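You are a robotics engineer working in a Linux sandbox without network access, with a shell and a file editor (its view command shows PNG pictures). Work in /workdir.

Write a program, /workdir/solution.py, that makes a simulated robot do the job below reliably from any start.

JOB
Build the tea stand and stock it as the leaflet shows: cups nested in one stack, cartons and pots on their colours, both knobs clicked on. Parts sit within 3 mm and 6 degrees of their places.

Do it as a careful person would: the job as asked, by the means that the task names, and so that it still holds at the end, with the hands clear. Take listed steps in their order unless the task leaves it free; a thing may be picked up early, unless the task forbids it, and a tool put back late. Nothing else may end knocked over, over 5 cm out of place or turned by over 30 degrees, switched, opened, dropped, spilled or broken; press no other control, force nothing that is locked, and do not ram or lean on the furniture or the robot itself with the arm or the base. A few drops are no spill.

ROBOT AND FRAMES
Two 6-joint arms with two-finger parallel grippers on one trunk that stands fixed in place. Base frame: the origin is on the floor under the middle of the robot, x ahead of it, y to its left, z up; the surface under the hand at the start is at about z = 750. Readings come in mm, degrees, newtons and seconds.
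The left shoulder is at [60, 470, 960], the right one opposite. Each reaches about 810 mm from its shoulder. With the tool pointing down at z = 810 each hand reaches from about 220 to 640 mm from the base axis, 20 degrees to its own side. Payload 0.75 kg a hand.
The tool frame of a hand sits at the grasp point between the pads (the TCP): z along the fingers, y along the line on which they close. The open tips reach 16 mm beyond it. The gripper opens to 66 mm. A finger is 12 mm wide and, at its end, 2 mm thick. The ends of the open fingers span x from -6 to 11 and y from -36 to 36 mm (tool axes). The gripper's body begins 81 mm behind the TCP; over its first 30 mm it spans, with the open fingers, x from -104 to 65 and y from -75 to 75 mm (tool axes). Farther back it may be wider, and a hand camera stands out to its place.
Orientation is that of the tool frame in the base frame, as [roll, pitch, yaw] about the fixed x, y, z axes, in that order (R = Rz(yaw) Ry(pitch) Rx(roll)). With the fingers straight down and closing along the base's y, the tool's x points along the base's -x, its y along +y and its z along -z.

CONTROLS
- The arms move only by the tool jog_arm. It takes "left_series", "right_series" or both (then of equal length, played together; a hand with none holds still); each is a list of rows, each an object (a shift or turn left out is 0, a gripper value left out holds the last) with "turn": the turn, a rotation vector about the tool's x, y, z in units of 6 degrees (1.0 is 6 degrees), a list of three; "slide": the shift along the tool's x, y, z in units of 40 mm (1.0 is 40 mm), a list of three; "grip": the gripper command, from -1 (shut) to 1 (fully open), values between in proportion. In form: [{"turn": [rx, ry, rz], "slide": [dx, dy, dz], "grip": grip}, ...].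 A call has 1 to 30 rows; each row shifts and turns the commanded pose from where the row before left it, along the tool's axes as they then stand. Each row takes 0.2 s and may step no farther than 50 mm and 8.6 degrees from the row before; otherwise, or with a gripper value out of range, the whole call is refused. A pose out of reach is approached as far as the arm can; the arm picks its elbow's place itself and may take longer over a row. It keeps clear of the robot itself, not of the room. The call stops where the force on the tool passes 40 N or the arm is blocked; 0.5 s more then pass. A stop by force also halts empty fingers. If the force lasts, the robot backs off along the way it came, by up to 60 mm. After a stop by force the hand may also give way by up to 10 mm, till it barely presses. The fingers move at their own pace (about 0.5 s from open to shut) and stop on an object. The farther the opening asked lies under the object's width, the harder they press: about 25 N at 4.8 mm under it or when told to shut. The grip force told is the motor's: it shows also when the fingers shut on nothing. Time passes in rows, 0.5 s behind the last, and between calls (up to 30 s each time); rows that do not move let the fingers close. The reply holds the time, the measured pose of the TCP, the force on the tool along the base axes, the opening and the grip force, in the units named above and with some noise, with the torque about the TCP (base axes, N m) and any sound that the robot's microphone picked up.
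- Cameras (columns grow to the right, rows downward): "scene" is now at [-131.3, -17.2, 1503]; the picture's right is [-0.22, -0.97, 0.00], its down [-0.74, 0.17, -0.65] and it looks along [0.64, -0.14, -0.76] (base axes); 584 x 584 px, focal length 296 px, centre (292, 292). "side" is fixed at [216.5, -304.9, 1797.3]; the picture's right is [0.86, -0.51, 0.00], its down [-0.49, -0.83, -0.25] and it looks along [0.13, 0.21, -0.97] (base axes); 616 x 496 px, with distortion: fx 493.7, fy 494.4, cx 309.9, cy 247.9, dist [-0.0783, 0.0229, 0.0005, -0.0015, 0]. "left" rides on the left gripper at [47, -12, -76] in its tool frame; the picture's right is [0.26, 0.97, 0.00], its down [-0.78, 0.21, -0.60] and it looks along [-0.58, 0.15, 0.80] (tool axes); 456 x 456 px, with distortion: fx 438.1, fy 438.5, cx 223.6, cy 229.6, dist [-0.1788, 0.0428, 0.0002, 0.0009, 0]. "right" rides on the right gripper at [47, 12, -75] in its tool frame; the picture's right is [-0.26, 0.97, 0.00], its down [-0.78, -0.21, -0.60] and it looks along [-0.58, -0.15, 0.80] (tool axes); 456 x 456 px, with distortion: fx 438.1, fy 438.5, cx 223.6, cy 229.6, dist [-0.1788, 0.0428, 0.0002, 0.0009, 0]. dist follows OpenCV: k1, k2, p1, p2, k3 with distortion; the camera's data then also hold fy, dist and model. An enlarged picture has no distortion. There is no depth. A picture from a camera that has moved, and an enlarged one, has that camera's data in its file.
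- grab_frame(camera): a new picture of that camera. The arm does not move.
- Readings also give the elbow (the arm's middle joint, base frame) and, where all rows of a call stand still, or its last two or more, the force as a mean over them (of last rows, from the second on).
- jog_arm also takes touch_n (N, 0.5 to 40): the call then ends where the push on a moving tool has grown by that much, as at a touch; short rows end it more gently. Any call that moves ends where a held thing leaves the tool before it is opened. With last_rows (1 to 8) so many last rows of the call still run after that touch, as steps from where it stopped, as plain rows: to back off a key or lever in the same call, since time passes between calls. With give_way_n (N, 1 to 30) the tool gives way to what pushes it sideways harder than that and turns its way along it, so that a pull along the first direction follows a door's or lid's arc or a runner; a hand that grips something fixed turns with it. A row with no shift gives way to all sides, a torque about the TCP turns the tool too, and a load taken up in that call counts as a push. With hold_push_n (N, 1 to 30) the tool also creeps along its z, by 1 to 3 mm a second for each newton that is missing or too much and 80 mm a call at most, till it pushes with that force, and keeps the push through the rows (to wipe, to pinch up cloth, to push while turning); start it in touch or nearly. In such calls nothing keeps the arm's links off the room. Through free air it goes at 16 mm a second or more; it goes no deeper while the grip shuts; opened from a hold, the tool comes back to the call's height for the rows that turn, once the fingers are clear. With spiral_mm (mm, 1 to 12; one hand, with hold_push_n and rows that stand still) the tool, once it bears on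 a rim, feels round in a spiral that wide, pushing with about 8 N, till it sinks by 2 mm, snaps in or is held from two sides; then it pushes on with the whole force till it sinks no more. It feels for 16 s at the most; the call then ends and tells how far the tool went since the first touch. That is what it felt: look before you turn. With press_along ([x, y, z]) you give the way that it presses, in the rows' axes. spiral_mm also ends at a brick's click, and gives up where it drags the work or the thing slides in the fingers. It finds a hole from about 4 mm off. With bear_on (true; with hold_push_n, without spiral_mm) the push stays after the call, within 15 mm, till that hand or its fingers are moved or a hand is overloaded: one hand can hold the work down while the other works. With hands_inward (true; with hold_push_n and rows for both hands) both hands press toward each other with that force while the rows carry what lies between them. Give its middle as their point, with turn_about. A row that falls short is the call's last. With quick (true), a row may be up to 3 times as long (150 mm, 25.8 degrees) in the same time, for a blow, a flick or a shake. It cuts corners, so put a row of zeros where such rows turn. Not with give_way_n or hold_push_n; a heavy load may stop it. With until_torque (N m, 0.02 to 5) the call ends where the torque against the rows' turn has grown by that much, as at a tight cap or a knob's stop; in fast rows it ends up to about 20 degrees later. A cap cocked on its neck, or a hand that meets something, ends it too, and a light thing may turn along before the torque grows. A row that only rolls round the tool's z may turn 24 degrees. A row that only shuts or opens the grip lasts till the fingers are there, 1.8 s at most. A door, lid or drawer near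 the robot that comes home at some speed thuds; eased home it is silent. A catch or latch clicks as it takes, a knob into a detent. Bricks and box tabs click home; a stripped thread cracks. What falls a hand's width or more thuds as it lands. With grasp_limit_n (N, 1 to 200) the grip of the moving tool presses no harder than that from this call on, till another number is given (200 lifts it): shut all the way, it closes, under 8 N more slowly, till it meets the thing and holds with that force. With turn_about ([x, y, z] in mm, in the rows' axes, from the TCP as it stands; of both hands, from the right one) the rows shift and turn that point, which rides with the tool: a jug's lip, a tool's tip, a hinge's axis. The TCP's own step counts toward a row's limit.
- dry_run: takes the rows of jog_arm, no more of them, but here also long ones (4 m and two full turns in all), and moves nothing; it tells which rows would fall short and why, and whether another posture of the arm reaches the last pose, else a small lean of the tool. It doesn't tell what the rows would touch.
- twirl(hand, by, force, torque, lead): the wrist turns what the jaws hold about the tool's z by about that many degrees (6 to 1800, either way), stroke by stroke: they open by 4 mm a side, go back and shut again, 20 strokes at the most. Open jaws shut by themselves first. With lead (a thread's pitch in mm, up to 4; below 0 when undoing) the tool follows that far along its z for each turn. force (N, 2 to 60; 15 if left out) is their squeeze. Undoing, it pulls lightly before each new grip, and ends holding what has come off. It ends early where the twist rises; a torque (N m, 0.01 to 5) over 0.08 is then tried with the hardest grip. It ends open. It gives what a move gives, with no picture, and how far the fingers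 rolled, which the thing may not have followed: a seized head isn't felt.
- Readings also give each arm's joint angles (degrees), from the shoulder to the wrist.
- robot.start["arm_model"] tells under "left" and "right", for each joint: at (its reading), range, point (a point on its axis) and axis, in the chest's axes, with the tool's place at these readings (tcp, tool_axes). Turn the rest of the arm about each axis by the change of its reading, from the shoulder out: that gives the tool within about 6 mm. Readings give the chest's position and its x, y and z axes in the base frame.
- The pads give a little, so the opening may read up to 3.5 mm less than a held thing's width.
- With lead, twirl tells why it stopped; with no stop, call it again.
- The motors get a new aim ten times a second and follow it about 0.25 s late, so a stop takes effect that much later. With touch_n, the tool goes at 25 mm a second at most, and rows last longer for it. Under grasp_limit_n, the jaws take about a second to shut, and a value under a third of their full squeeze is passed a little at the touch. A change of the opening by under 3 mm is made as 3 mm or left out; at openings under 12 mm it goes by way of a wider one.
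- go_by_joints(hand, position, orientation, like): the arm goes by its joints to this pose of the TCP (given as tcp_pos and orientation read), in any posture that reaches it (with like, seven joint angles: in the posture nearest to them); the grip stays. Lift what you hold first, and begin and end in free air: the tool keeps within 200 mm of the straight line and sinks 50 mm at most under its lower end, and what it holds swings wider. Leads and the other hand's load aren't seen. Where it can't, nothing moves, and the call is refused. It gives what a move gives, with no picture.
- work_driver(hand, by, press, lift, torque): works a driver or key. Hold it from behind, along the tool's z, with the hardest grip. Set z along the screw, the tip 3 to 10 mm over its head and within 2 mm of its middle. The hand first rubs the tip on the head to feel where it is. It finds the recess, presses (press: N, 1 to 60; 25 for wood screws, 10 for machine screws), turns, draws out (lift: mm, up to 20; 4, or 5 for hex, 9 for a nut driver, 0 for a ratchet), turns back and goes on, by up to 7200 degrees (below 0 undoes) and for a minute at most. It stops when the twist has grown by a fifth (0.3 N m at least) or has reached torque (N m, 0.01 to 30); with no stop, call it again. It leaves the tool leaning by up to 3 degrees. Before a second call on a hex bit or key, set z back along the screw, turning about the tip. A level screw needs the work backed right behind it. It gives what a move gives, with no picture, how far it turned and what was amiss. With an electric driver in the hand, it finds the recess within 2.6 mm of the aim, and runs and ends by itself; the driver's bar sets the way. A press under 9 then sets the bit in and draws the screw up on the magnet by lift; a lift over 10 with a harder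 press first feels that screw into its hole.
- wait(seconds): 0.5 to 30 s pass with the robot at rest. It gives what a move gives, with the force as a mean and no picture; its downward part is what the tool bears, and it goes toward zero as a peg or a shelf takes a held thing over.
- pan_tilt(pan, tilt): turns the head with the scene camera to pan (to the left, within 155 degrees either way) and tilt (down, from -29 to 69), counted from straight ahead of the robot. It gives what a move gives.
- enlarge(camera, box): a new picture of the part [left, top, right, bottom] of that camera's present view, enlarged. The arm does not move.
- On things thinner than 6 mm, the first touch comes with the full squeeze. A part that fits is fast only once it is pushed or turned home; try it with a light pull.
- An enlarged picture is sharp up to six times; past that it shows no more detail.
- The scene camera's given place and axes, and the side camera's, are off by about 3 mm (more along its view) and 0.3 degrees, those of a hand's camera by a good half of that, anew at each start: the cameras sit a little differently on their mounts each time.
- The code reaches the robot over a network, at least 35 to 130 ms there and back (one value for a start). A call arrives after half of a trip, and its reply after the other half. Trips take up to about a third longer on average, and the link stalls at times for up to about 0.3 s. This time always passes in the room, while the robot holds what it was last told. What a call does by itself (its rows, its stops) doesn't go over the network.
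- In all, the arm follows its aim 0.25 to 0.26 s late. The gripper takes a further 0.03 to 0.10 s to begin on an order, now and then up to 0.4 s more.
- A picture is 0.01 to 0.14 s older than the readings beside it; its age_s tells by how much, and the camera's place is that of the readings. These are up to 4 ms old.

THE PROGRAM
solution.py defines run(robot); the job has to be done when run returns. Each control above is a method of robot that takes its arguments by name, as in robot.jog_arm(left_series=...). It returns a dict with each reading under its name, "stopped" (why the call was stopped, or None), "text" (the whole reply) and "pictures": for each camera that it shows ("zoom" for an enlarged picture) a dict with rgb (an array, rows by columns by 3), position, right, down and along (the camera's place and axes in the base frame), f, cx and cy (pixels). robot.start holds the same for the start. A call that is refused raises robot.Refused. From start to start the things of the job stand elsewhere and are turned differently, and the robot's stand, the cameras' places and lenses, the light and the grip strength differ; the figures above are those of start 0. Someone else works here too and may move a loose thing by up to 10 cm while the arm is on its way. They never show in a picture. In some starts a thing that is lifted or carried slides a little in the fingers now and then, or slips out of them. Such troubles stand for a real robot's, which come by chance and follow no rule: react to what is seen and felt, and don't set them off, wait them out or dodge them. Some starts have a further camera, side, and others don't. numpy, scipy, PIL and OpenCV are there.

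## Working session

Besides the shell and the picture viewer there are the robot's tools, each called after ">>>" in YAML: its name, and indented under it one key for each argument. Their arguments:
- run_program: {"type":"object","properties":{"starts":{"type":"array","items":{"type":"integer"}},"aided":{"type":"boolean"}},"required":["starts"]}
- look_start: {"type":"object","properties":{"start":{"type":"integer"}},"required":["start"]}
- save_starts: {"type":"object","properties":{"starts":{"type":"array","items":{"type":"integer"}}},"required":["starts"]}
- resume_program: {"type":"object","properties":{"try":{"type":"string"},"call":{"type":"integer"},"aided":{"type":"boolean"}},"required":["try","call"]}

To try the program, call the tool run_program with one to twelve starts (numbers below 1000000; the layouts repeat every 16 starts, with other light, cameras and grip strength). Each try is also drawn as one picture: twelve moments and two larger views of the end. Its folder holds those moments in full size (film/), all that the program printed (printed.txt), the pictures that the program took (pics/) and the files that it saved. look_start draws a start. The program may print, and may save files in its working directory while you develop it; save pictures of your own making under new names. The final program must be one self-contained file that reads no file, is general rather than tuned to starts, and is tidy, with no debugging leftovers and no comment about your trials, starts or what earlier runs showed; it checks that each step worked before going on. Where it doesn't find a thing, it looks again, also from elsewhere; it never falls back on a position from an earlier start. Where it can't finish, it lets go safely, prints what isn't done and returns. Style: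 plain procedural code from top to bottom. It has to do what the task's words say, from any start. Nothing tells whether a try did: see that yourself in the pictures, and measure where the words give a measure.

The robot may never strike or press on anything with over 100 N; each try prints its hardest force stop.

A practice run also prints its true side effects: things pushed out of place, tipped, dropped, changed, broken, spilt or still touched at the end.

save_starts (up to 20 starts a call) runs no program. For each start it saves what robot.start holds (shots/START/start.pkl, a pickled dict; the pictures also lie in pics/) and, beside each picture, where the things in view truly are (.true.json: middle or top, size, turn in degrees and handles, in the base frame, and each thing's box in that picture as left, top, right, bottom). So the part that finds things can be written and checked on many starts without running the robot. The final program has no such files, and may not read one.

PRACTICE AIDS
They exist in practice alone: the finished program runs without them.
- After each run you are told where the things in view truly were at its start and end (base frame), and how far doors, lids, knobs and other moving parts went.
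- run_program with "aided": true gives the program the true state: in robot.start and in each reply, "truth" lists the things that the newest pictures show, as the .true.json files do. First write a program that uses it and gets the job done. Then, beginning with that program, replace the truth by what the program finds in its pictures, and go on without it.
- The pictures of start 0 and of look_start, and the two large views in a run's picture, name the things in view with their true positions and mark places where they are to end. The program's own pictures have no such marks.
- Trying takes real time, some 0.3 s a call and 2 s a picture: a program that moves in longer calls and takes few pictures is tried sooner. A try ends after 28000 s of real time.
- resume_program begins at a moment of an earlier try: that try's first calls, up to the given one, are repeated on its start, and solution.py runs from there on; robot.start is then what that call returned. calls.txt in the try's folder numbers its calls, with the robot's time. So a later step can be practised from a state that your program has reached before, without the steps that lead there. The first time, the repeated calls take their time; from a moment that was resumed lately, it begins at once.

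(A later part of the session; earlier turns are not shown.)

```bash
cd /workdir; cat src/80_job.py; cat src/wrap.py src/e8.py
```

```text
# ---------------------------------------------------------------- the job

def tray_point(arm, point):
    """A point in the tray's axes, with x counted toward this arm's side."""
    return apply(where(THINGS["tray"]), np.multiply(point, (-arm["side"], 1, 1)))


def go_and_see(arm, eye, target):
    T = viewpoint(arm, eye, target)
    arm["resting"] = False
    if T is None or not travel(arm, T):
        return []
    view = take(arm["name"])
    return [frozen(view)] if observe([view]) else []


def rest(arm):
    """Takes a hand aside, to where its camera sees the stand."""
    if not arm["resting"]:
        set_opening(arm, 66)
        go_and_see(arm, tray_point(arm, (470, -150, 330)), apply(where(THINGS["base"]), (0, 0, 50)))
        arm["resting"] = True


def search_table():
    """Looks from all sides for the loose things that are not known."""
    views = []
    find_base()
    for arm in ARMS.values():
        rest(other(arm))
        for eye, target in SURVEY_LOOKS:
            views += go_and_see(arm, tray_point(arm, eye), tray_point(arm, target))
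        rest(arm)
    scene = table_views()
    forget_moved(observe(scene))
    views += [frozen(view) for view in scene]
    for view in views:
        explain(view)
    for kinds in 2 * (("wall",) + PLATES, ("cup",), CARTONS, POTS, ("knob",), ("rail",)):
        for thing in THINGS.values():
            if thing["kind"] in kinds and not thing["known"]:
                find(thing, views)


def survey():
    """Finds all parts, and the errors of both arms. Returns whether the kit was found."""
    for arm in ARMS.values():
        travel(arm, tool_pose((300, arm["side"] * 520, 1080), -UP, (-1, 0, 0)))
    if not find_kit():
        return False
    for arm in ARMS.values():
        for eye, target in SURVEY_LOOKS:
            T = viewpoint(arm, tray_point(arm, eye), tray_point(arm, target))
            if T is not None and travel(arm, T) and calibrate(arm) > 0.6:
                break
        else:
            return False
        rest(arm)
    search_table()
    return True


def set_up(robot):
    start = robot.start
    STATE.update(robot=robot, wide=start["pictures"])
    STATE["scene"] = frame(np.eye(4), frame(stated_pose(start["pictures"]["scene"])), (3, 3, 5, 0.3, 0.3, 0.3))
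    for hand in ("left", "right"):
        set_up_arm(start, hand)
    note_reply(start)
    set_up_things()


def leaflet():
    """The places on the stand, in the order in which they are filled."""
    base, places = THINGS["base"], []
    way, floor = np.sign(base["T"][0, 0]), DECK - RECESS_DEPTH

    def add(kind, T, gates, lodge=4.5, below=()):
        places.append(frame(T, base, kind=kind, nominal=T, gates=gates, lodge=lodge, below=below, thing=None))

    for side in (way, -way):
        add("wall", flat(0, side * WALL_Y, DECK - GROOVE_DEPTH), (GROOVE_DEPTH,))
    for side in (-way, way):
        add("divider", flat(side * DIVIDER_X, 0, DECK, 90), (48, 23.5), 15)
    for colour in CARTONS[::int(way)] + POTS[::int(way)]:
        add(colour, flat(POCKET_X[colour], 0, floor, 90), (RECESS_DEPTH,))
    add("cup", flat(CUP_X, 0, floor), (RECESS_DEPTH,), 6)
    for number in range(1, 5):
        add("cup", flat(CUP_X, 0, floor + number * CUP_PITCH), (), 14, places[-1:])
    for side in (-way, way):
        add("panel", flat(side * PANEL_X, 0, DECK, 90), (48, 23.5), 15)
    panels = places[-2:]
    add("rail", flat(0, 0, DECK + 135), (22,), 12, panels)
    for panel in panels[::-1]:
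        add("knob", flat(panel["T"][0, 3], 0, DECK + 145), (12,), 6, [panel])
    return places


def sits(thing, place):
    """Whether a thing is where its place is, well within what the job allows."""
    misses = np.array([difference(T, where(thing)) for T in twins(thing, where(THINGS["base"]) @ place["nominal"])])
    return bool((norm(misses[:, :3], axis=1) < 2.7).any() and norm(misses[:, 3:5], axis=1).min() < 4.5
                and (thing["shape"]["round"] or abs(misses[:, 5]).min() < 4.5))


def stop_at(thing, T):
    """A place on the table at which a thing is set down for a while."""
    tray = THINGS["tray"]
    return frame(inverse(where(tray)) @ T, tray, kind="stop", below=(),
                 gates=(11,) if thing["kind"] in PLATES else (), lodge=20 if thing["kind"] == "rail" else 7)


def relay(thing, land, sources, targets):
    """The plan that brings a thing to a free place from which it can be taken on to its own, or None."""
    plan = plan_relay(thing, sources, targets, land)
    return plan and dict(plan, cost=plan["cost"] + (10 if thing["kind"] == "wall" else 2), thing=thing, place=stop_at(thing, plan["end"]))


def choose(place):
    """The thing and the plan by which a place is best filled, or a thing is brought nearer to it."""
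    things = [t for t in known_things() if t["kind"] == place["kind"] and not t["done"]]
    things = [t for t in things if t["on"] is THINGS["base"]] or things
    ends = [sites_for(thing, where(place)) for thing in things]
    plans = [dict(plan, thing=thing, place=place) for thing, (_, *sites) in zip(things, ends) if (plan := plan_direct(*sites))]
    for thing, sites in zip(things, ends):
        if min((plan["cost"] for plan in plans), default=np.inf) > 6 and (plan := relay(thing, *sites)):
            plans.append(plan)
    return min(plans, key=lambda plan: plan["cost"], default=None)


def look_after(arm, thing, place):
    """Finds how a thing stands that has been let go at a place."""
    put(thing, where(place), place["on"], (1, 1, 2 if place["kind"] == "cup" else 0.6, 0.8, 0.8, 1))
    loosen(THINGS["base"], (1, 1, 0, 0, 0, 0.3))
    views = views_of(arm, surroundings(thing, where(place)))
    guesses = [thing["T"] @ pose((0, 0, z), turn(lean)) for z in (2, 8) for lean in ((0, 0, 0), (6, 0, 0), (-6, 0, 0), (0, 6, 0), (0, -6, 0))]
    thing["known"] = observe_anew(views, thing, thing, guesses, (4, 4, 3, 3, 3, 3)) >= SEEN or thing["snapped"]


def set_back(arm, taken_at):
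    """Lowers what the hand holds to where the tool was when it took it."""
    clear = entry_height(arm["held"], taken_at @ inverse(where(arm["tool"])) @ where(arm["held"]), relief())
    travel(arm, shifted(taken_at, (clear + HOVER) * UP))
    align(arm, taken_at, 1.0)
    descend(arm, foot_of(arm), taken_at, least=2, most=15, press=3.5)


def home(thing, place):
    """Whether a thing that has been let go needs no more pushing."""
    if place["kind"] == "knob":
        thing["snapped"] = thing["snapped"] or STATE["snaps"] > sum(t["snapped"] for t in THINGS.values())
        return thing["snapped"]
    return True


def carry(plan):
    """Takes a thing to the end of its plan, or else back to where it was, and lets it go. Returns whether it is seen at the end."""
    arm, thing, place = plan["arm"], plan["thing"], plan["place"]
    place["T"] = inverse(where(place["on"])) @ plan["end"]
    follow(place)
    rest(other(arm))
    plan["carrier"] = thing["on"]
    origin = stop_at(thing, plan["start"]) if thing["on"] is THINGS["tray"] else place
    if not (pick(arm, thing, plan) and seat(arm, place)):
        if thing["known"]:
            thing["failed"].append((plan["start"] @ plan["grasp"]["T"])[:3, :3])
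        place = origin
        if holds(arm) and not (look_held(arm) and seat(arm, place)) and holds(arm):
            set_back(arm, hand_pose(arm, where(place)))
    if not holds(arm):
        if arm["held"]:
            let_go(arm, THINGS["tray"])
            thing["known"] = False
        return False
    let_go(arm, place["on"])
    look_after(arm, thing, place)
    for _ in range(3):
        if thing["known"] and lodged(thing, place) and not home(thing, place):
            tamp(arm, thing)
            home(thing, place)
            look_after(arm, thing, place)
    return thing["known"] and place is plan["place"]


def fill(place):
    """Brings a part to its place. Returns whether it sits there."""
    for _ in range(7):
        if len(known_things()) < len(THINGS):
            search_table()
        plan = choose(place)
        if plan and carry(plan) and plan["place"] is place:
            thing = plan["thing"]
            if thing["snapped"] or (lodged(thing, place) if place["kind"] == "cup" else place["kind"] != "knob" and sits(thing, place)):
                thing["done"], place["thing"] = True, thing
                return True
    return False


def move_rail_aside(place):
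    """Takes the rail from behind the base while the hands can still reach it there."""
    rail = THINGS["rail"]
    for _ in range(3):
        if len(known_things()) < len(THINGS):
            search_table()
        plan = rail["known"] and relay(rail, *sites_for(rail, where(place)))
        if not plan or carry(plan):
            return


def report(places):
    """Looks at the stand from both sides and from above, and prints what is not done."""
    base = THINGS["base"]
    observe([take(camera, around(where(base), (-170, 170), (-70, 70), (0, 200))) for camera in ("scene", *ARMS)])
    for place in places:
        if place["thing"] is None:
            print("Not done: the place of the %s at %s on the base is not filled." % (place["kind"], place["nominal"][:3, 3].round()))
        elif not sits(place["thing"], place):
            print("In doubt: the %s is not seen exactly in its place." % place["thing"]["name"])


def run(robot):
    set_up(robot)
    places = []
    try:
        if survey():
            places = leaflet()
            move_rail_aside(next(place for place in places if place["kind"] == "rail"))
            for place in places:
                if not fill(place):
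                    break
        else:
            print("Not done: the kit was not found, and nothing was moved.")
    except robot.Refused as refusal:
        print("The robot refused a call:", refusal)
    for arm in ARMS.values():
        if arm["held"]:
            descend(arm, foot_of(arm), shifted(where(arm["tool"]), -400 * UP), most=10, press=3)
            let_go(arm, THINGS["tray"])
    if places:
        for arm in ARMS.values():
            rest(arm)
        report(places)


# ======================================== development only
import pickle,time,os,glob,functools
np.set_printoptions(precision=2,suppress=True,linewidth=200)
DEV=dict(n=0,calls=0,log=None,pics=True,truth={},moves=[])
def L(*a):
    if DEV['log'] is None: DEV['log']=open('log.txt','w')
    print('[%d t%.0f c%.0f]'%(DEV['calls'],STATE.get('reply',{}).get('time_s',0),time.process_time()),*a,file=DEV['log'],flush=True)
class Counting:
    def __init__(s,r): s.r=r; s.start=r.start; s.Refused=r.Refused
    def __getattr__(s,k):
        f=getattr(s.r,k)
        def g(**kw):
            DEV['calls']+=1
            if DEV['calls']>DEV.get('cap',1e9): DEV['cap']=1e9; raise RuntimeError('call cap')
            r=f(**kw)
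            snd=[l for l in r.get('text','').split('\n') if any(w in l.lower() for w in ('sound','heard','click','thud'))]
            if snd: L('SOUND',snd,[(a,b) for a,b in r.items() if 'sound' in a])
            if k=='enlarge' and DEV['calls']<12: L('KEYS',list(r))
            if r.get('truth'): DEV['truth']=r['truth']
            return r
        return g
def draw(view,groups):
    im=view['rgb'].astype(np.float32); gain=230/np.percentile(im[::4,::4],98)
    im=(255*np.clip(im*gain/255,0,1)**.85).astype(np.uint8)
    for g in groups:
        if g['view'] is view:
            for p,ok in zip(g['pixels'],g['good']):
                cv2.circle(im,tuple(np.round((p-.5)*16).astype(int).tolist()),14,(0,255,0) if ok else (255,0,255),-1,cv2.LINE_AA,4)
    return cv2.resize(im,(520,520),interpolation=cv2.INTER_AREA) if im.shape[0]>520 else cv2.copyMakeBorder(im,0,520-im.shape[0],0,520-im.shape[1],0)
def rel(t,to=None):
    D=inverse(where(THINGS['base']) if to is None else to)@where(t); return np.r_[D[:3,3],turn_vector(D[:3,:3])]
def at():
    a=DEV.get('arm'); p=DEV.get('place')
    return rel(a['held'],where(p)) if a and p and a['held'] else ''
_observe=observe
def observe(views,things=None):
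    if DEV.get('in'): return _observe(views,things)
    DEV['in']=True
    before={h:where(a['tool']) for h,a in ARMS.items()}; held={h:inverse(before[h])@where(a['held']) for h,a in ARMS.items() if a['held']}
    B=where(THINGS['base']); a0=at(); snapshot('s%03d.pkl'%(DEV['n']+1),[v['camera'] for v in views])
    try: G=_observe(views,things)
    finally: DEV['in']=False
    DEV['n']+=1
    if DEV['pics']: cv2.imwrite('v%03d.jpg'%DEV['n'],np.hstack([draw(v,G) for v in views])[...,::-1])
    h=views[-1]['camera']; txt=''
    if h in ARMS:
        txt='corr %.1f'%norm(difference(before[h],where(ARMS[h]['tool']))[:3])
        if h in held:
            sl=difference(held[h],inverse(where(ARMS[h]['tool']))@where(ARMS[h]['held']))
            txt+=' %s %s %.2f%s at %s'%('slip' if norm(sl[:3])<2.5 and norm(sl[3:])<3 else 'SLIDE',sl.round(1),agreement(G,ARMS[h]['held'])[0],[agreement(G,ARMS[h]['held'],v)[1] for v in views],at())
    db=difference(B,where(THINGS['base']))
    if norm(db)>1: txt+=' base %s'%db.round(1)
    poor=[(t['name'],round(s,2),round(n/max(s,.01))) for t in known_things() for s,n in [agreement(G,t)] if s<.5 and sum(len(g['good']) for g in G if g['thing'] is t)>15]
    L('look',DEV['n'],' '.join('%s%.2f'%(v['camera'][0],agreement(G,view=v)[0]) for v in views),txt,'POOR %s'%str(poor).replace('np.float64','') if poor else '')
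    return G
_jog=jog
def jog(arm,aims,stride=30.0,**o):
    a=arm['aim']; b=where(arm['tool']); q0=arm['q']; r=_jog(arm,aims,stride,**o); T=where(arm['tool'])
    print(DEV['calls'],arm['name'][0],*np.r_[arm['q'],arm['q']-q0,solve_joints(arm,inverse(arm['shoulder'])@arm['aim'])+arm['flange']['total']-arm['q']].round(2),file=DEV.setdefault('jl',open('joints.txt','a')),flush=True)
    L('    jog',arm['name'][0],len(aims),'d',(aims[-1][:3,3]-a[:3,3]).round(1),'mv',(T[:3,3]-b[:3,3]).round(1),'off',(arm['reading'][:3,3]-arm['aim'][:3,3]).round(1),'w',arm['opening'],'g',STATE['reply'][arm['name']+'_finger_force'],'s %.1f'%slack(arm),'F',np.round(STATE['reply'][arm['name']+'_contact_force']).astype(int),'STOP '+r if r else '',at())
    return r
def logged(name,before=None,after=None):
    f=globals()[name]
    def g(*a,**k):
        if before: before(*a,**k)
        r=f(*a,**k)
        if after: after(r,*a,**k)
        return r
    globals()[name]=g
def describe(p):
    if p is None: return None
    G=p['grasp']['T']
    return '%s %s cost %.1f at %s w%d along %s%s'%(p['thing']['name'],p['arm']['name'],p['cost'],apply(G,PAD).round(),p['grasp']['width'],(p['start']@G)[:3,2],' RELAY %s'%p['place']['T'][:3,3] if p['place']['on'] is THINGS['tray'] else '')
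logged('choose',None,lambda r,p,*a:L('PLAN',p['kind'],describe(r)))
logged('pick',lambda *a:DEV.update(place=None),lambda r,arm,t,p:L('PICK',t['name'],r,arm['opening']))
logged('seat',lambda arm,p:DEV.update(arm=arm,place=p),lambda r,arm,p:L('SEAT',r))
logged('enter',None,lambda r,*a:L(' ENTER',a[-1],at()))
logged('lower_held',None,lambda r,arm,p,h,**k:L('  lower',round(float(h[2]),1),r,at()))
logged('let_go',lambda *a:L('  release',at()))
logged('tamp',lambda arm,t:L('  TAMP',t['name'],rel(t,where(DEV['place']))))
logged('look_after',None,lambda r,arm,t,p:L('  AFTER',t['known'],rel(t,where(p))))
logged('calibrate',None,lambda r,arm:L('CALIB',arm['name'],round(r,2),difference(arm['mount'],arm['camera']['T'])))
logged('set_back',lambda *a:L('SETBACK'))
logged('attach',lambda arm,t,g:L('  grasp off',(where(arm['tool'])[:3,3]-(where(t)@g['T'])[:3,3]).round(1),'w',arm['opening']))
logged('relay',None,lambda r,*a:L(' relay',describe(r)))
logged('carry',None,lambda r,*a:L('CARRY',r))
logged('rub',None,lambda r,*a:L('  RUB',r,at()))
logged('forget_moved',None,lambda r,*a:r and L('MOVED',[n for n,t in THINGS.items() if not t['known']]))
logged('travel',None,lambda r,arm,g:r or L('TRAVEL FAILED',difference(where(arm['tool']),g)))
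logged('sits',None,lambda r,t,p:L('SITS',t['name'],r,rel(t,where(p))))
logged('search_table',None,lambda r,*a:L('SEARCH missing',[n for n,t in THINGS.items() if not t['known']]))
def snapshot(name,*more):
    "light copy of the state, without shapes"
    S={k:v for k,v in STATE.items() if k not in('robot','wide','reply')}; S['covariance']=S['covariance'].astype(np.float32) if more else S['covariance']
    if not more: S.update(wide=STATE['wide'],reply=STATE['reply'])
    bodies=list(THINGS.values())+[b for a in ARMS.values() for b in bodies_of(a)]; shapes=[b['shape'] for b in bodies]
    for b in bodies: b['shape']={}
    try: pickle.dump((S,FRAMES,ARMS,THINGS,DEV['calls'])+more,open(name,'wb'))
    finally:
        for b,s in zip(bodies,shapes): b['shape']=s
def checkpoint(tag):
    note_reply(STATE['robot'].wait(seconds=.5))
    snapshot('cp_%s.pkl'%tag)
    L('CHECKPOINT',tag)
def resume(robot):
    "state saved at the moment that robot.start shows, or False"
    if robot.start['time_s']<1: return False
    S,F,A,T,calls=pickle.load(open('/workdir/runs/%s/cp_%s.pkl'%RESUME,'rb'))
    STATE.update(S); FRAMES[:]=F; ARMS.update(A); THINGS.update(T); DEV['calls']=calls
    for th in THINGS.values(): th['shape']=SHAPES[th['kind']]; th['play']=EDGE_PLAY.get(th['kind'],.1)
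    for a in ARMS.values():
        for b,s in zip(bodies_of(a),FINGER_SHAPES+[palm_shape(a['side']),UPPER_ARM,FOREARM]): b['shape']=s
    old=STATE['places']; new=_leaflet()
    for o,n in zip(old,new): o.update({k:v for k,v in n.items() if k not in('thing','below')})
    STATE['robot']=robot
    return True
_run=run; _fill=fill
SKIP=()
def fill(place):
    k=[p is place for p in STATE['places']].index(True)
    if place['thing'] or place['kind'] in SKIP: return True
    if k==0: checkpoint('00')
    DEV['cap']=min(DEV['calls']+450,2600)
    r=_fill(place); L('FILL',k,place['kind'],r); DEV['cap']=1e9
    checkpoint('%02d'%(k+1))
    return r or place['kind'] in CARTONS+POTS+('knob',)
_leaflet=leaflet
def leaflet():
    STATE['places']=_leaflet(); return STATE['places']
def run(robot):
    robot=Counting(robot)
    try:
        if robot.start['time_s']<1: return _run(robot)
        resume(robot)
        for place in STATE['places']:
            if not fill(place): break
        for arm in ARMS.values(): rest(arm)
        report(STATE['places'])
    except RuntimeError as e: print('ERR',e); L('ERR',e); checkpoint('99')
```

```bash
cd /workdir; cat src/50_look.py
```

```text
# ---------------------------------------------------------------- looking

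def take(camera, points=None):
    """A view of a camera: the whole picture, or enlarged so that it just shows the given points."""
    eye, wide = (STATE["scene"] if camera == "scene" else ARMS[camera]["camera"]), STATE["wide"][camera]
    size = np.array(wide["rgb"].shape[1::-1])
    if points is not None:
        X = apply(inverse(where(eye)), points)
        pixels = project(wide, X[X[:, 2] > 20])
    if points is None or not len(pixels) or np.ptp(pixels, axis=0).max() > 0.8 * size.min():
        reply = STATE["robot"].grab_frame(camera=camera)
    else:
        half = max(np.ptp(pixels, axis=0).max() / 2, size.min() / 11.5)
        middle = np.clip((pixels.min(0) + pixels.max(0)) / 2, half, size - half)
        box = np.r_[np.ceil(middle - half), np.floor(middle + half)].astype(int).tolist()
        reply = STATE["robot"].enlarge(camera=camera, box=box)
    picture = reply["pictures"].get("zoom") or reply["pictures"][camera]
    if "left_tcp_pos" in reply:
        note_reply(reply)
    if camera == "scene":
        eye["on"]["T"] = stated_pose(picture)
    return dict(picture, frame=eye, camera=camera, robot=[body for arm in ARMS.values() for body in bodies_of(arm)])


def frozen(view):
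    """A view that stays of use after the robot has moved on."""
    tray = THINGS["tray"]
    return dict(view, frame=frame(inverse(where(tray)) @ where(view["frame"]), tray),
                robot=[frame(where(body), shape=body["shape"]) for body in view["robot"]])


def around(T, x, y, z):
    """The corners of a box in the axes of a pose."""
    return apply(T, list(itertools.product(x, y, z)))


def observe(views, things=None):
    """Fits the known things and the arms to views taken together, unless the fit turns out a bad one."""
    things = known_things() if things is None else things
    for thing in things:
        loosen(thing, (0.08, 0.08, 0.03, 0.02, 0.02, 0.03))
    fingers = [finger for view in views if view["camera"] in ARMS and "dist" in view for finger in ARMS[view["camera"]]["fingers"]]
    memory = remember()
    groups = fit(views, things + fingers)
    judged = [g for g in groups if g["thing"]["slot"] is not None]
    bad = [view for view in views if agreement(judged, view=view)[0] < 0.35]
    if bad:
        restore(memory)
        rest = [view for view in views if not any(view is b for b in bad)]
        return observe(rest, things) if rest else []
    return groups


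def observe_anew(views, thing, f, guesses, sigmas):
    """Observes, and if the thing's edges agree poorly, tries other poses of the frame that carries it.

    Returns the share of its edges that are found in the end. A fit that finds few of them is not kept."""
    before, found = remember(), []
    share, count = agreement(observe(views), thing)
    if share > 0.6:
        return share
    after = remember()
    for T in guesses:
        restore(before)
        f["T"] = T
        loosen(f, sigmas)
        found.append((agreement(fit(views, [thing]), thing)[1], f["T"]))
    most, T = max(found, key=lambda item: item[0])
    restore(after)
    if most > 1.4 * count + 10:
        restore(before)
        f["T"] = T
        loosen(f, np.minimum(sigmas, 1))
        share = agreement(observe(views), thing)[0]
    if share < SEEN:
        restore(before)
        observe(views, [t for t in known_things() if t is not thing])
    return share


def surroundings(thing, T, margin=25):
    low, high = thing["shape"]["low"] - margin, thing["shape"]["high"] + margin
    return around(T, *zip(low, high))


def find_base():
    """Looks at the base, and seeks it all round its last place if it is not there. The parts on it go along."""
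    base = THINGS["base"]
    cameras = ["scene"] + [hand for hand, arm in ARMS.items() if arm["resting"]]
    views = [take(camera, surroundings(base, where(base), 70)) for camera in cameras]
    guesses = [base["T"] @ flat(x, y, 0) for x, y in itertools.product(range(-90, 91, 30), repeat=2) if np.hypot(x, y) < 110]
    observe_anew(views, base, base, guesses, (12, 12, 0, 0, 0, 5))


def base_in_doubt(views):
    """Whether the views miss many of the base's edges where they should show them."""
    memory = remember()
    groups = fit(views, [THINGS["base"]])
    restore(memory)
    return sum(len(g["good"]) for g in groups) > 40 and agreement(groups)[0] < 0.6


def forget_moved(groups):
    """Forgets the loose things that the groups should show and do not. Returns whether there were any."""
    loose = [t for t in known_things() if t["on"] is THINGS["tray"] and t["kind"] != "base"]
    moved = [t for t in loose if sum(len(g["good"]) for g in groups if g["thing"] is t) > 40 and agreement(groups, t)[0] < 0.25]
    for thing in moved:
        thing["known"] = False
    return bool(moved)


# ---------------------------------------------------------------- finding things anywhere on the table

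def likeness(logs, colours):
    """How well log colours fit expected ones, from 0 to 1, whatever the shading."""
    gap = logs - colours
    shade, slack = gap.mean(-1), 0.09 + 0.35 * colours.std(-1)
    return np.exp(-0.5 * (3 * gap.var(-1) / slack ** 2 + (np.maximum(abs(shade) - 0.3, 0) / 0.3) ** 2))


def explain(view, thing=None):
    """Adds coarse cells to a view: their log colours without the cast, how far known things explain them, and their depth.

    With a thing, only the cells that show this newly found thing are renewed."""
    C, things = where(view["frame"]), known_things()
    if thing is None:
        logs = np.log(cv2.resize(view["rgb"], None, fx=1 / CELL, fy=1 / CELL, interpolation=cv2.INTER_AREA) + np.float32(DARK))
        pixels = (np.mgrid[:logs.shape[0], :logs.shape[1]][::-1].reshape(2, -1).T + 0.5) * CELL
        view["rays"] = sight(view, pixels) @ C[:3, :3].T
    depth, owner, colour = cast([(b["shape"], where(b)) for b in ([thing] if thing else things + view["robot"])], C[:3, 3], view["rays"])
    if thing is None:
        gap = logs.reshape(-1, 3) - colour
        teal = np.isfinite(gap[:, 0]) & (colour @ (-1, 0, 1) > 0.25)
        casts = [np.median(gap[part], axis=0) for part in (teal, np.isfinite(gap[:, 0]) & ~teal) if part.sum() > 100]
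        view["logs"] = logs - np.float32(np.mean(casts, axis=0) if casts else 0)
        robot = (owner >= len(things)).reshape(logs.shape[:2]).astype(np.uint8)
        view["depth"] = np.where(cv2.dilate(robot, np.ones((5, 5))), 0, depth.reshape(robot.shape)).astype(np.float32)
        explained = np.nan_to_num(likeness(view["logs"], colour.reshape(logs.shape)), nan=0.7)
        view["explained"] = cv2.dilate(explained.astype(np.float32), np.ones((2, 2)))
    else:
        nearer = depth.reshape(view["depth"].shape) < view["depth"]
        view["depth"][nearer] = depth[nearer.ravel()]
        view["explained"][nearer] = 1


def evidence(view, body):
    """For each cell, how much it speaks for an unknown thing of this shape's colours (up to 1) or against it."""
    match = np.max([likeness(view["logs"], np.log(np.multiply(c, 0.8) + DARK)) for c in body["colours"]], axis=0)
    return ((0.15 + 0.85 * match) * (1 - view["explained"]) - 0.3 * (1 - match) * view["explained"]).astype(np.float32)


def candidates(thing, views, resting, yaws, pitch=4.0):
    """Poses on the tray's plane at which a thing would fill unexplained patches of its colour, with their scores."""
    xs, ys = np.arange(-520, 520, pitch), np.arange(-250, 220, pitch)
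    tray, body = where(THINGS["tray"]), thing["shape"]
    levels = np.linspace(0, min(apply(resting, body["corners"])[:, 2].max(), body["height"]), 9)[1::2]
    reach = np.arange(-int(body["radius"] / pitch) - 4, int(body["radius"] / pitch) + 5) * pitch
    grid = apply(tray, np.stack(np.meshgrid(xs, ys, levels), -1).reshape(-1, 3))
    total, seen = np.zeros((2, len(ys), len(xs) * len(levels)), np.float32)
    for view in views:
        X = apply(inverse(where(view["frame"])), grid).astype(np.float32)
        X[:, 2] = np.maximum(X[:, 2], 1)
        pixels = project(view, X).reshape(len(ys), -1, 2)
        weight = (read_pixels(view["depth"], pixels / CELL) > norm(X, axis=1).reshape(seen.shape) - 8) & in_picture(view, pixels)
        total += weight * read_pixels(evidence(view, body), pixels / CELL)
        seen += weight
    layers = (total / (seen + 0.5)).reshape(len(ys), len(xs), -1)
    scores = np.zeros((len(yaws), len(ys), len(xs)))
    for (turned, yaw), (layer, z) in itertools.product(enumerate(yaws), enumerate(levels)):
        gap = distance_to(body, flat(0, 0, 0, yaw) @ resting, np.dstack(np.meshgrid(reach, reach, z)).reshape(-1, 3))
        inside, outside = gap < 1, (gap > 5) & (gap < 13)
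        for image, area, weight in ((layers[..., layer], inside, 1), (np.maximum(layers[..., layer], 0), outside, -0.7)):
            kernel = area.reshape(len(reach), -1) / max(area.sum(), 1)
            scores[turned] += weight * cv2.filter2D(image, -1, kernel) / len(levels)
    best, turned = scores.max(0), scores.argmax(0)
    found = []
    for row, column in np.argwhere((best == cv2.dilate(best, np.ones((7, 7)))) & (best > 0.08)):
        x, y = xs[column], ys[row]
        floor = 0 if abs(x) < 372 and -190 < y < 130 else TABLE_Z - TRAY_Z
        found.append((best[row, column], tray @ flat(x, y, floor, yaws[turned[row, column]]) @ resting))
    return sorted(found, key=lambda item: -item[0])


def try_pose(thing, T, sigmas, views):
    """Fits a thing from a guessed pose. Returns the share of its edges that the views then show, and their number."""
    put(thing, T, THINGS["tray"], sigmas)
    thing["known"] = True
    return agreement(fit(views, [thing]), thing)


def find(thing, views):
    """Looks in explained views for a thing that stands anywhere on the table. Returns whether it is known now."""
    thing["known"] = False
    yaws = [0] if thing["shape"]["round"] else np.arange(0, 180, 12)
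    memory, best, merit = remember(), None, 0.0
    for score, T in candidates(thing, views, np.eye(4), yaws)[:4]:
        if score > merit:
            share, count = try_pose(thing, T, (5, 5, 0.5, 0.2, 0.2, 0.2 if thing["shape"]["round"] else 8), views)
            if share > 0.45 and count > 8 and score * share > merit:
                best, merit = remember(), score * share
            restore(memory)
    if best:
        restore(best)
        for view in views:
            explain(view, thing)
    return thing["known"]


# ---------------------------------------------------------------- the first survey

def tray_in(view):
    """The pose of the tray by the outline of its colour, or None."""
    logs = np.log(cv2.GaussianBlur(view["rgb"], (0, 0), 1) + np.float32(DARK))
    teal = (logs[..., 1] - logs[..., 0] > 0.25) & (logs[..., 2] - logs[..., 0] > 0.25) & (abs(logs[..., 2] - logs[..., 1]) < 0.35)
    teal = cv2.morphologyEx(teal.astype(np.uint8), cv2.MORPH_OPEN, np.ones((2, 2)), anchor=(0, 0))
    C = where(view["frame"])
    rays = sight(view, np.argwhere(teal)[:, ::-1] + 1.5) @ C[:3, :3].T
    rays = rays[rays[:, 2] < -0.1]
    points = (C[:2, 3] + rays[:, :2] * ((TRAY_Z + 3 - C[2, 3]) / rays[:, 2:])).astype(np.float32)
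    for radius in (520, 450, 420) if len(points) > 200 else ():
        centre = np.percentile(points, (3, 97), axis=0).mean(0)
        points = points[norm(points - centre, axis=1) < radius]
        middle, (width, depth), angle = cv2.minAreaRect(points)
        if abs(max(width, depth) - 744) < 50 and abs(min(width, depth) - 320) < 50:
            return flat(*middle, TRAY_Z, (angle if width > depth else angle + 90) % 180 - 180) @ pose((0, 30, 0))
    return None


def table_views():
    """Three enlarged views of the scene camera that cover the tray and the table round it."""
    tray = where(THINGS["tray"])
    return [take("scene", around(tray, (x - 150, x + 150), (-270, 160), (0, 60))) for x in (-270, 0, 270)]


def calibrate(arm):
    """Finds how a hand's camera sits on its mount, by the fingers' edges at two openings. Returns the share of them found."""
    views = []
    for opening in (20, 46):
        set_opening(arm, opening)
        views.append(dict(take(arm["name"]), robot=[dict(finger) for finger in arm["fingers"]]))
    memory, outcomes = remember(), []
    for shift in [(0, 0, 0), *itertools.product((-3, 3), repeat=3)]:
        restore(memory)
        arm["camera"]["T"] = pose(shift) @ arm["mount"]
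        prior, drift = STATE["covariance"], np.zeros(len(STATE["covariance"]))
        for schedule in ((2.5, 1.5), (2.0, 1.3, 1.0, 0.8)):
            groups = [group for view in views for group in expected_edges(view, view["robot"])]
            if groups and len(schedule) == 2:
                search(groups, prior, drift)
            if groups:
                STATE["covariance"] = refine(groups, prior, drift, schedule)
        outcomes.append((*agreement(groups), remember()))
    share, count, best = max(outcomes, key=lambda outcome: outcome[1])
    restore(best if share > 0.6 and count > 60 else memory)
    return share if count > 60 else 0.0


def set_up_things():
    for name, kind, _ in [("tray", "tray", None)] + PARTS:
        THINGS[name] = frame(np.eye(4), THINGS.get("tray"), np.ones(6), shape=SHAPES[kind],
                             kind=kind, name=name, play=EDGE_PLAY.get(kind, 0.1), known=False, done=False, snapped=False, failed=[])


def find_kit():
    """Finds the tray, and the wooden parts in their holders. Returns the views of the table, if it has."""
    tray, base = THINGS["tray"], THINGS["base"]
    for head in (None, (0, 50), (-25, 50), (25, 50)):
        if head:
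            note_reply(STATE["robot"].pan_tilt(pan=head[0], tilt=head[1]))
        T = tray_in(take("scene"))
        if T is None:
            continue
        put(tray, T, None, (8, 8, 0.1, 0.02, 0.02, 1.2))
        tray["known"] = True
        holders = [THINGS[name] for name, _, home in PARTS if home is not None]
        for name, _, home in PARTS:
            if home is not None:
                put(THINGS[name], T @ home, tray, (0.8, 0.4, 0.1, 0.4, 0.05, 0.15))
                THINGS[name]["known"] = True
        views = table_views()
        if agreement(observe(views, holders))[0] < 0.5:
            continue
        memory, outcomes = remember(), []
        for yaw in (0, 180):
            share, count = try_pose(base, where(tray) @ flat(0, 0, 0, yaw), (15, 8, 0.1, 0.03, 0.03, 2.5), views)
            outcomes.append((share * count, share, remember()))
            restore(memory)
        _, share, memory = max(outcomes, key=lambda outcome: outcome[0])
        restore(memory)
        if share > 0.5:
            return views
    return []
```

```bash
cd /workdir; cat src/40_arm.py src/45_path.py; cat build.sh; cat src/e18.py src/e19.py; cat tmp/fn.sh
```

```text
# ---------------------------------------------------------------- the arms' build
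# Joint angles here: heading, lean of the upper arm, bend of the elbow, forearm roll, wrist bend, tool roll.
# The readings are off by what the frames stand, flange (the joints' zeros), tool and camera come to hold.

def set_up_arm(start, hand):
    model = start["arm_model"][hand]
    chest = pose(start["chest position"], nearest_rotation(start["chest axes"]))
    shoulder, elbow, wrist = np.array(model["point"])[[1, 3, 5]]
    tool = chest @ pose(model["tcp"], nearest_rotation(model["tool_axes"]))
    arm = dict(name=hand, side=1 if hand == "left" else -1, shoulder=pose(apply(chest, shoulder)), aim=tool, reading=tool,
               lengths=(norm(elbow - shoulder), norm(wrist - elbow), norm(model["tcp"] - wrist)), held=None, resting=False,
               drag=DRAG, level=0.0, mount=inverse(tool) @ stated_pose(start["pictures"][hand]))
    arm["stand"] = frame(arm["shoulder"], None, (5, 5, 2, 0.4, 0.4, 0.2))
    arm["flange"] = frame(np.eye(4), arm["stand"], (0.8, 0.8, 0.6, 2.2, 2.2, 2.2))
    arm["tool"] = frame(np.eye(4), arm["flange"], TOOL_PLAY)
    arm["camera"] = frame(arm["mount"], arm["tool"], (2.7, 2.7, 2.7, 0.2, 0.2, 0.2))
    arm["grip"] = frame(np.eye(4), arm["tool"], np.ones(6))
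    arm["fingers"] = [frame(np.eye(4), arm["tool"], shape=s, play=0.05) for s in FINGER_SHAPES]
    arm["palm"] = frame(np.eye(4), arm["tool"], shape=palm_shape(arm["side"]))
    arm["limbs"] = [frame(np.eye(4), arm["stand"], shape=s) for s in (UPPER_ARM, FOREARM)]
    ARMS[hand] = arm


def other(arm):
    return ARMS["right" if arm["name"] == "left" else "left"]


def links(arm, q):
    """Poses of upper arm, forearm, wrist housing, wrist and tool about the shoulder; each has its z along the link."""
    upper_length, fore_length, hand_length = arm["lengths"]
    upper = pose(rotation=turn((0, 0, q[0])) @ turn((0, q[1], 0)))
    fore = upper @ pose((0, 0, upper_length), turn((0, q[2], 0)))
    housing = fore @ pose((0, 0, fore_length), turn((0, 0, q[3])))
    wrist = housing @ pose(rotation=turn((0, q[4], 0)))
    return upper, fore, housing, wrist, wrist @ pose((0, 0, hand_length), turn((0, 0, q[5])))


def solve_joints(arm, T):
    """Joint angles, elbow up, that put the tool at poses about the shoulder, or as near as the stretched arm gets."""
    upper, fore, hand = arm["lengths"]
    x, y, z = np.moveaxis(T[..., :3, 3] - hand * T[..., :3, 2], -1, 0)
    reach, heading = np.sqrt(x * x + y * y + z * z), np.arctan2(y, x)
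    bend = np.arccos(np.clip((reach ** 2 - upper ** 2 - fore ** 2) / (2 * upper * fore), -1, 1))
    lean = np.arccos(z / reach) - np.arctan2(fore * np.sin(bend), upper + fore * np.cos(bend))
    along = np.stack([np.sin(lean + bend) * np.cos(heading), np.sin(lean + bend) * np.sin(heading), np.cos(lean + bend)], -1)
    level = np.stack([-np.sin(heading), np.cos(heading), 0 * heading], -1)
    R = np.stack([np.cross(level, along), level, along], -2) @ T[..., :3, :3]
    wrist = np.arctan2(R[..., 1, 2], R[..., 0, 2]), np.arccos(np.clip(R[..., 2, 2], -1, 1)), np.arctan2(R[..., 2, 1], -R[..., 2, 0])
    return np.degrees(np.stack([heading, lean, bend, *wrist], -1))


def joints_for(arm, T):
    return solve_joints(arm, inverse(arm["stand"]["T"]) @ T)


def tool_at(arm, q):
    return arm["stand"]["T"] @ links(arm, q)[-1]


def strain(arm, q):
    """How awkward postures are; infinite beyond the joints' ranges."""
    reading = q - arm["flange"]["total"]
    room = np.minimum(reading - LOW_JOINTS, HIGH_JOINTS - reading)
    return np.where(room.min(-1) < 0, np.inf, (1 - np.minimum(room / 16, 1)) ** 2 @ (1, 1, 3, 1, 2, 1))


def note_reading(arm, reading):
    """Moves the frames of an arm to a new reading of its tool's pose."""
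    moved = difference(arm["reading"], reading)
    keep = np.exp(-norm(moved[:3]) / 250 - norm(moved[3:]) / 50 - 0.005)
    arm["tool"]["T"] = step(keep * difference(np.eye(4), arm["tool"]["T"]))
    loosen(arm["tool"], TOOL_PLAY * np.sqrt(1 - keep ** 2), keep)
    arm["reading"] = reading
    arm["q"] = solve_joints(arm, inverse(arm["shoulder"]) @ reading) + arm["flange"]["total"]
    upper, _, housing, _, tool = links(arm, arm["q"])
    gear = [100 * difference(tool, links(arm, arm["q"] + 0.01 * joint)[-1]) for joint in np.eye(6)]
    arm["flange"].update(T=tool, gear=np.transpose(gear))
    arm["limbs"][0]["T"], arm["limbs"][1]["T"] = upper, housing


def note_reply(reply):
    STATE["reply"] = reply
    for line in reply["text"].lower().splitlines():
        if line.strip().startswith("heard"):
            STATE["snaps"] += line.count("snap") + line.count("click") - line.count("pop")
    for hand, arm in ARMS.items():
        roll, pitch, yaw = reply[hand + "_orientation"]
        note_reading(arm, pose(reply[hand + "_tcp_pos"], turn((0, 0, yaw)) @ turn((0, pitch, 0)) @ turn((roll, 0, 0))))
        arm["opening"], arm["force"] = reply[hand + "_gripper_width"], reply[hand + "_contact_force"][2]
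        for finger, side in zip(arm["fingers"], (1, -1)):
            finger["T"] = pose((0, side * arm["opening"] / 2, 0))


def bodies_of(arm):
    return arm["fingers"] + [arm["palm"]] + arm["limbs"]


# ---------------------------------------------------------------- moving

def push(arm):
    """By how many newtons the tool bears on something; about as many millimetres of its aim make that push."""
    return arm["force"] - arm["drag"]


def slack(arm):
    """How far the tool is above its aim: SLACK_DOWN when it has come down freely, and less while friction holds it."""
    return arm["reading"][2, 3] - arm["aim"][2, 3] - arm["level"]


def jog(arm, aims, stride=30.0, **options):
    """Leads the commanded pose through the aims. Returns why it was stopped, or None."""
    rows, height = [], arm["reading"][2, 3]
    for A, B in zip([arm["aim"]] + aims, aims):
        shift, spin = B[:3, 3] - A[:3, 3], difference(A, B)[3:]
        count = max(1, int(np.ceil(max(norm(shift), 4.5 * norm(spin)) / stride)))
        for i in range(count):
            axes = A[:3, :3] @ turn(spin * i / count)
            rows.append({"slide": (shift @ axes / count / 40).tolist(), "turn": (spin / count / 6).tolist()})
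    arm["aim"] = aims[-1]
    for first in range(0, len(rows), 30):
        reply = STATE["robot"].jog_arm(**{arm["name"] + "_series": rows[first:first + 30]}, **options)
        note_reply(reply)
        if reply["stopped"]:
            arm["aim"] = arm["reading"]
            return reply["stopped"]
    if arm["reading"][2, 3] < height - 4 and -1.2 < push(arm) < 2.5:
        arm["level"] += 0.5 * (slack(arm) - SLACK_DOWN)
        arm["drag"] += 0.04 * push(arm)
    return None


def aim_for(arm, q):
    return arm["shoulder"] @ links(arm, q - arm["flange"]["total"])[-1]


def turn_joints(arm, by, stride=14.0):
    """Moves the aim by as much as turns the joints by these angles."""
    q = solve_joints(arm, inverse(arm["shoulder"]) @ arm["aim"])
    return jog(arm, [arm["shoulder"] @ links(arm, q + by)[-1]], stride)


def joints_toward(arm, goal):
    return joints_for(arm, goal) - joints_for(arm, where(arm["tool"]))


def set_opening(arm, opening, **options):
    rows = [{"grip": float(np.clip(opening / 33 - 1, -1, 1))}]
    note_reply(STATE["robot"].jog_arm(**{arm["name"] + "_series": rows}, **options))


# ---------------------------------------------------------------- room to move
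# A relief holds the height of all that stands on the table, once for each margin by which that is widened.

def relief(without=None):
    heights = np.full(RELIEF_CELLS, TABLE_Z, np.float32)
    for thing in known_things():
        if thing is without or any(thing is arm["held"] for arm in ARMS.values()):
            continue
        T = where(thing)
        for solid in thing["shape"]["solids"]:
            corners = apply(T, solid["corners"])
            cells = (corners[:, :2] - RELIEF_CORNER) / RELIEF_PITCH
            low, high = (np.clip(np.round(c), 0, RELIEF_CELLS).astype(int) for c in (cells.min(0) - 1, cells.max(0) + 2))
            if (high <= low).any():
                continue
            inside = np.zeros(high - low, np.uint8)
            cv2.fillConvexPoly(inside, cv2.convexHull(np.round(16 * (cells - low)[:, ::-1]).astype(np.int32)), 1, shift=4)
            x, y = np.ogrid[low[0]:high[0], low[1]:high[1]]
            x, y = x * RELIEF_PITCH + RELIEF_CORNER[0] - T[0, 3], y * RELIEF_PITCH + RELIEF_CORNER[1] - T[1, 3]
            top = np.full(inside.shape, corners[:, 2].max())
            for normal, offset in zip(solid["normals"] @ T[:3, :3].T, solid["offsets"]):
                if normal[2] > 0.3:
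                    top = np.minimum(top, T[2, 3] + (offset - normal[0] * x - normal[1] * y) / normal[2])
            patch = heights[low[0]:high[0], low[1]:high[1]]
            np.maximum(patch, top * inside, out=patch, casting="unsafe")
    sizes = [2 * round(margin / RELIEF_PITCH) + 1 for margin in MARGINS]
    return np.dstack([cv2.dilate(heights, cv2.getStructuringElement(cv2.MORPH_ELLIPSE, (size, size))) for size in sizes])


def wary_relief():
    """The relief, at least as high all over as the things whose places are not known."""
    tops = [TRAY_Z + THINGS[name]["shape"]["high"][2] for name, _, _ in PARTS if not THINGS[name]["known"]]
    return np.maximum(relief(), max(tops, default=TABLE_Z))


def height_over(land, points):
    """For each margin, how far the lowest of the points is above the relief."""
    cells = np.clip(((points[:, :2] - RELIEF_CORNER) / RELIEF_PITCH + 0.5).astype(int), 0, np.subtract(RELIEF_CELLS, 1))
    return (points[:, 2:] - land[cells[:, 0], cells[:, 1]]).min(0)


def room(land, points):
    """The gap that the points keep to all things, here and on the way straight up, as far as the largest margin."""
    return np.minimum(height_over(land, points), MARGINS).max()


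def finger_points(opening):
    return np.vstack([skin(body) + (0, side * opening / 2, 0) for body, side in zip(FINGER_SHAPES, (1, -1))])


def arm_points(arm, q):
    """Points of the palm and the forearm in a posture."""
    _, _, housing, _, tool = (arm["stand"]["T"] @ link for link in links(arm, q))
    return np.vstack([apply(tool, skin(arm["palm"]["shape"], 7)), apply(housing, skin(FOREARM, 14))])


def carried_points(arm):
    """Points of the fingers and of what they hold, in the tool's axes."""
    held = arm["held"]
    load = [apply(inverse(where(arm["tool"])) @ where(held), skin(held["shape"]))] if held else []
    return np.vstack([finger_points(arm["opening"])] + load)


def raised(arm, q, height):
    """The posture with the tool that much higher, and drawn toward the shoulder if it would be out of reach."""
    T = shifted(links(arm, q)[-1], height * UP)
    upper, fore, hand = arm["lengths"]
    wrist = T[:3, 3] - hand * T[:3, 2]
    reach_squared = upper ** 2 + fore ** 2 + 2 * upper * fore * np.cos(np.radians(min(q[2], LOW_JOINTS[2] + 6)))
    T[:2, 3] -= wrist[:2] * max(0, 1 - np.sqrt(max(reach_squared - wrist[2] ** 2, 1)) / norm(wrist[:2]))
    return solve_joints(arm, T)


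def postures_between(a, b):
    count = int(np.ceil(max(abs(b - a) @ (0.5, 0.5, 0.3, 0.2, 0.2, 0.15), 1)))
    return list(np.linspace(a, b, count + 1)[1:])


def route(arm, goal, land):
    """Three legs of postures, up, across and down, that lead to the goal with the most room."""
    carried, start, found = carried_points(arm), arm["q"], []
    wanted = SAFE_HEIGHT + (10 + 0.3 * abs(apply(arm["grasp"]["T"], PAD)[0]) if arm["held"] else 0)
    for height, extra in itertools.product((0, 30, 60, 100, 150, 200), (0, 80)):
        level = max(tool_at(arm, q)[2, 3] for q in (start, goal)) + height
        first, last = (raised(arm, q, min(level - tool_at(arm, q)[2, 3], 2 * height)) for q in (start, goal))
        first, last = (q if np.isfinite(strain(arm, q)) else end for q, end in ((first, start), (last, goal)))
        middle = raised(arm, (first + last) / 2, extra)
        if not np.isfinite(strain(arm, middle)):
            middle = (first + last) / 2
        legs = [postures_between(start, first), postures_between(first, middle) + postures_between(middle, last),
                postures_between(last, goal)]
        gaps = [[height_over(land, np.vstack([arm_points(arm, q), apply(tool_at(arm, q), carried)])) for q in leg[::2]]
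                for leg in legs]
        lack = max(wanted - min(gap[-1] for gap in gaps[1]), 0) + 10 * max(-min(gap[0] for gap in gaps[0] + gaps[2]), 0)
        found.append((lack, legs))
        if lack == 0:
            break
    return min(found, key=lambda item: item[0])[1]


def travel(arm, goal):
    """Takes the tool over all things to a true pose. Returns whether it got there."""
    q, land = joints_for(arm, goal), wary_relief()
    for _ in range(3):
        for leg in route(arm, q, land):
            aims = [shifted(aim_for(arm, posture), SAG * UP) for posture in leg]
            if norm(difference(arm["aim"], aims[-1])) > 4 and jog(arm, aims[(len(aims) - 1) % 3::3], 36):
                break
        miss = difference(where(arm["tool"]), goal)
        if norm(miss[:3]) < 25 and norm(miss[3:]) < 6:
            return True
        arm["aim"] = shifted(arm["reading"], SAG * UP)
    return False


def viewpoint(arm, eye, target):
    """An easy pose of the tool that has its camera at or near the eye, looking at the target."""
    land, found = wary_relief(), []
    homeward = unit((arm["stand"]["T"][:3, 3] - eye) * (1, 1, 0))
    for pull, roll in itertools.product(range(0, 250, 40), range(0, 360, 15)):
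        position = eye + pull * homeward
        T = tool_pose(position, target - position, (0.1, 1, 0)) @ flat(0, 0, 0, roll) @ inverse(arm["camera"]["T"])
        q = joints_for(arm, T)
        found.append((strain(arm, q) + pull / 100 + (q[3] / 150) ** 2 + (q[5] / 150) ** 2, T, q))
    for cost, T, q in sorted(found, key=lambda item: item[0]):
        points = np.vstack([arm_points(arm, q), apply(T, carried_points(arm))])
        if np.isfinite(cost) and height_over(land, points)[-1] > SAFE_HEIGHT:
            return T
    return None


#!/bin/bash
# usage: build.sh experiment [run tag]
cd /workdir
cat src/[0-9]*.py src/wrap.py src/$1.py > solution.py
if [ -n "$2" ]; then echo "RESUME=('$2','$3')" >> solution.py; grep "CHECKPOINT $3" runs/$2/log.txt; fi
python -m pyflakes solution.py 2>/dev/null | head; python -c "import ast;ast.parse(open('solution.py').read())"
_run=run; _fill=fill
SKIP=('divider','cup')+CARTONS+POTS
def fill(place):
    k=[p is place for p in STATE['places']].index(True)
    if place['thing'] or place['kind'] in SKIP: return True
    if k==0: checkpoint('00')
    DEV['cap']=min(DEV['calls']+450,2600)
    r=_fill(place); L('FILL',k,place['kind'],r); DEV['cap']=1e9
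    checkpoint('%02d'%(k+1))
    return r
_leaflet=leaflet
def leaflet():
    STATE['places']=_leaflet(); return STATE['places']
def run(robot):
    robot=Counting(robot)
    try:
        if robot.start['time_s']<1: return _run(robot)
        resume(robot)
        for place in STATE['places']:
            if not fill(place): break
        for arm in ARMS.values(): rest(arm)
        report(STATE['places'])
    except RuntimeError as e: print('ERR',e); L('ERR',e); checkpoint('99')
def run(robot):
    robot=Counting(robot)
    set_up(robot); L('SURVEY',survey()); STATE['places']=leaflet(); checkpoint('0a')
    try:
        for k,place in enumerate([p for p in STATE['places'] if p['kind']=='cup'][:NCUPS]):
            DEV['cap']=DEV['calls']+200
            r=fill(place); L('FILL',k,place['kind'],r)
            if not r: break
    except RuntimeError as e: print('ERR',e); L('ERR',e); return
    DEV['cap']=1e9
    for arm in ARMS.values():
        if not arm['held']: rest(arm)
NCUPS=5
show () 
{ 
    awk -v a=$2 -v b=$3 '{n=substr($1,2)+0; if(n>=a&&n<=b)print}' runs/$1/log.txt | sed -e 's/ t[0-9]* c[0-9]*\]/]/' -e 's/  */ /g' -e 's/\[ /[/g' -e 's/jog //' | cut -c1-${4:-170}
}
looks() { # run from to -> tmp/a.jpg with the overlays of the looks in these calls (at most 4, evenly)
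python - "$@" <<'PY'
import cv2,numpy as np,re,sys
run,a,b=sys.argv[1],int(sys.argv[2]),int(sys.argv[3]); n=int(sys.argv[4]) if len(sys.argv)>4 else 3
L=open('/workdir/runs/%s/log.txt'%run).read()
ks={int(c):int(k) for c,k in re.findall(r'\[(\d+) t\d+ c\d+\] look (\d+)',L) if a<=int(c)<=b}
cs=list(ks); cs=[cs[i] for i in sorted(set(np.linspace(0,len(cs)-1,n).round().astype(int)))]
print([(c,ks[c]) for c in cs])
a=[cv2.imread('/workdir/runs/%s/v%03d.jpg'%(run,ks[c])) for c in cs]; w=max(i.shape[1] for i in a)
cv2.imwrite('/workdir/tmp/a.jpg',np.vstack([cv2.copyMakeBorder(i,0,0,0,w-i.shape[1],0) for i in a]))
PY
}
brief() { show $1 $2 $3 ${4:-170} | grep -vE '^\[[0-9]+\] [lr] [0-9]+ d '; }
pics() { # pairs run:call ... -> tmp/a.jpg with the first look at each call, at 2/3 size
python - "$@" <<'PY'
import cv2,numpy as np,re,sys,glob
A=[]
for x in sys.argv[1:]:
    run,c=x.split(':'); run=glob.glob('/workdir/runs/%s'%run.replace('_','_start'))[0]
    ks=[(abs(int(a)-int(c)),int(k)) for a,k in re.findall(r'\[(\d+) t\d+ c\d+\] look (\d+)',open(run+'/log.txt').read())]
    im=cv2.imread(run+'/v%03d.jpg'%min(ks)[1]); im=cv2.copyMakeBorder(im,0,0,0,max(0,1560-im.shape[1]),0)
    im=cv2.resize(im,None,fx=.62,fy=.62,interpolation=cv2.INTER_AREA); cv2.putText(im,x,(5,18),0,.6,(0,255,255),2); A.append(im)
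if len(A)%2: A.append(0*A[0])
cv2.imwrite('/workdir/tmp/a.jpg',np.vstack([np.hstack(A[i:i+2]) for i in range(0,len(A),2)]))
PY
}
```

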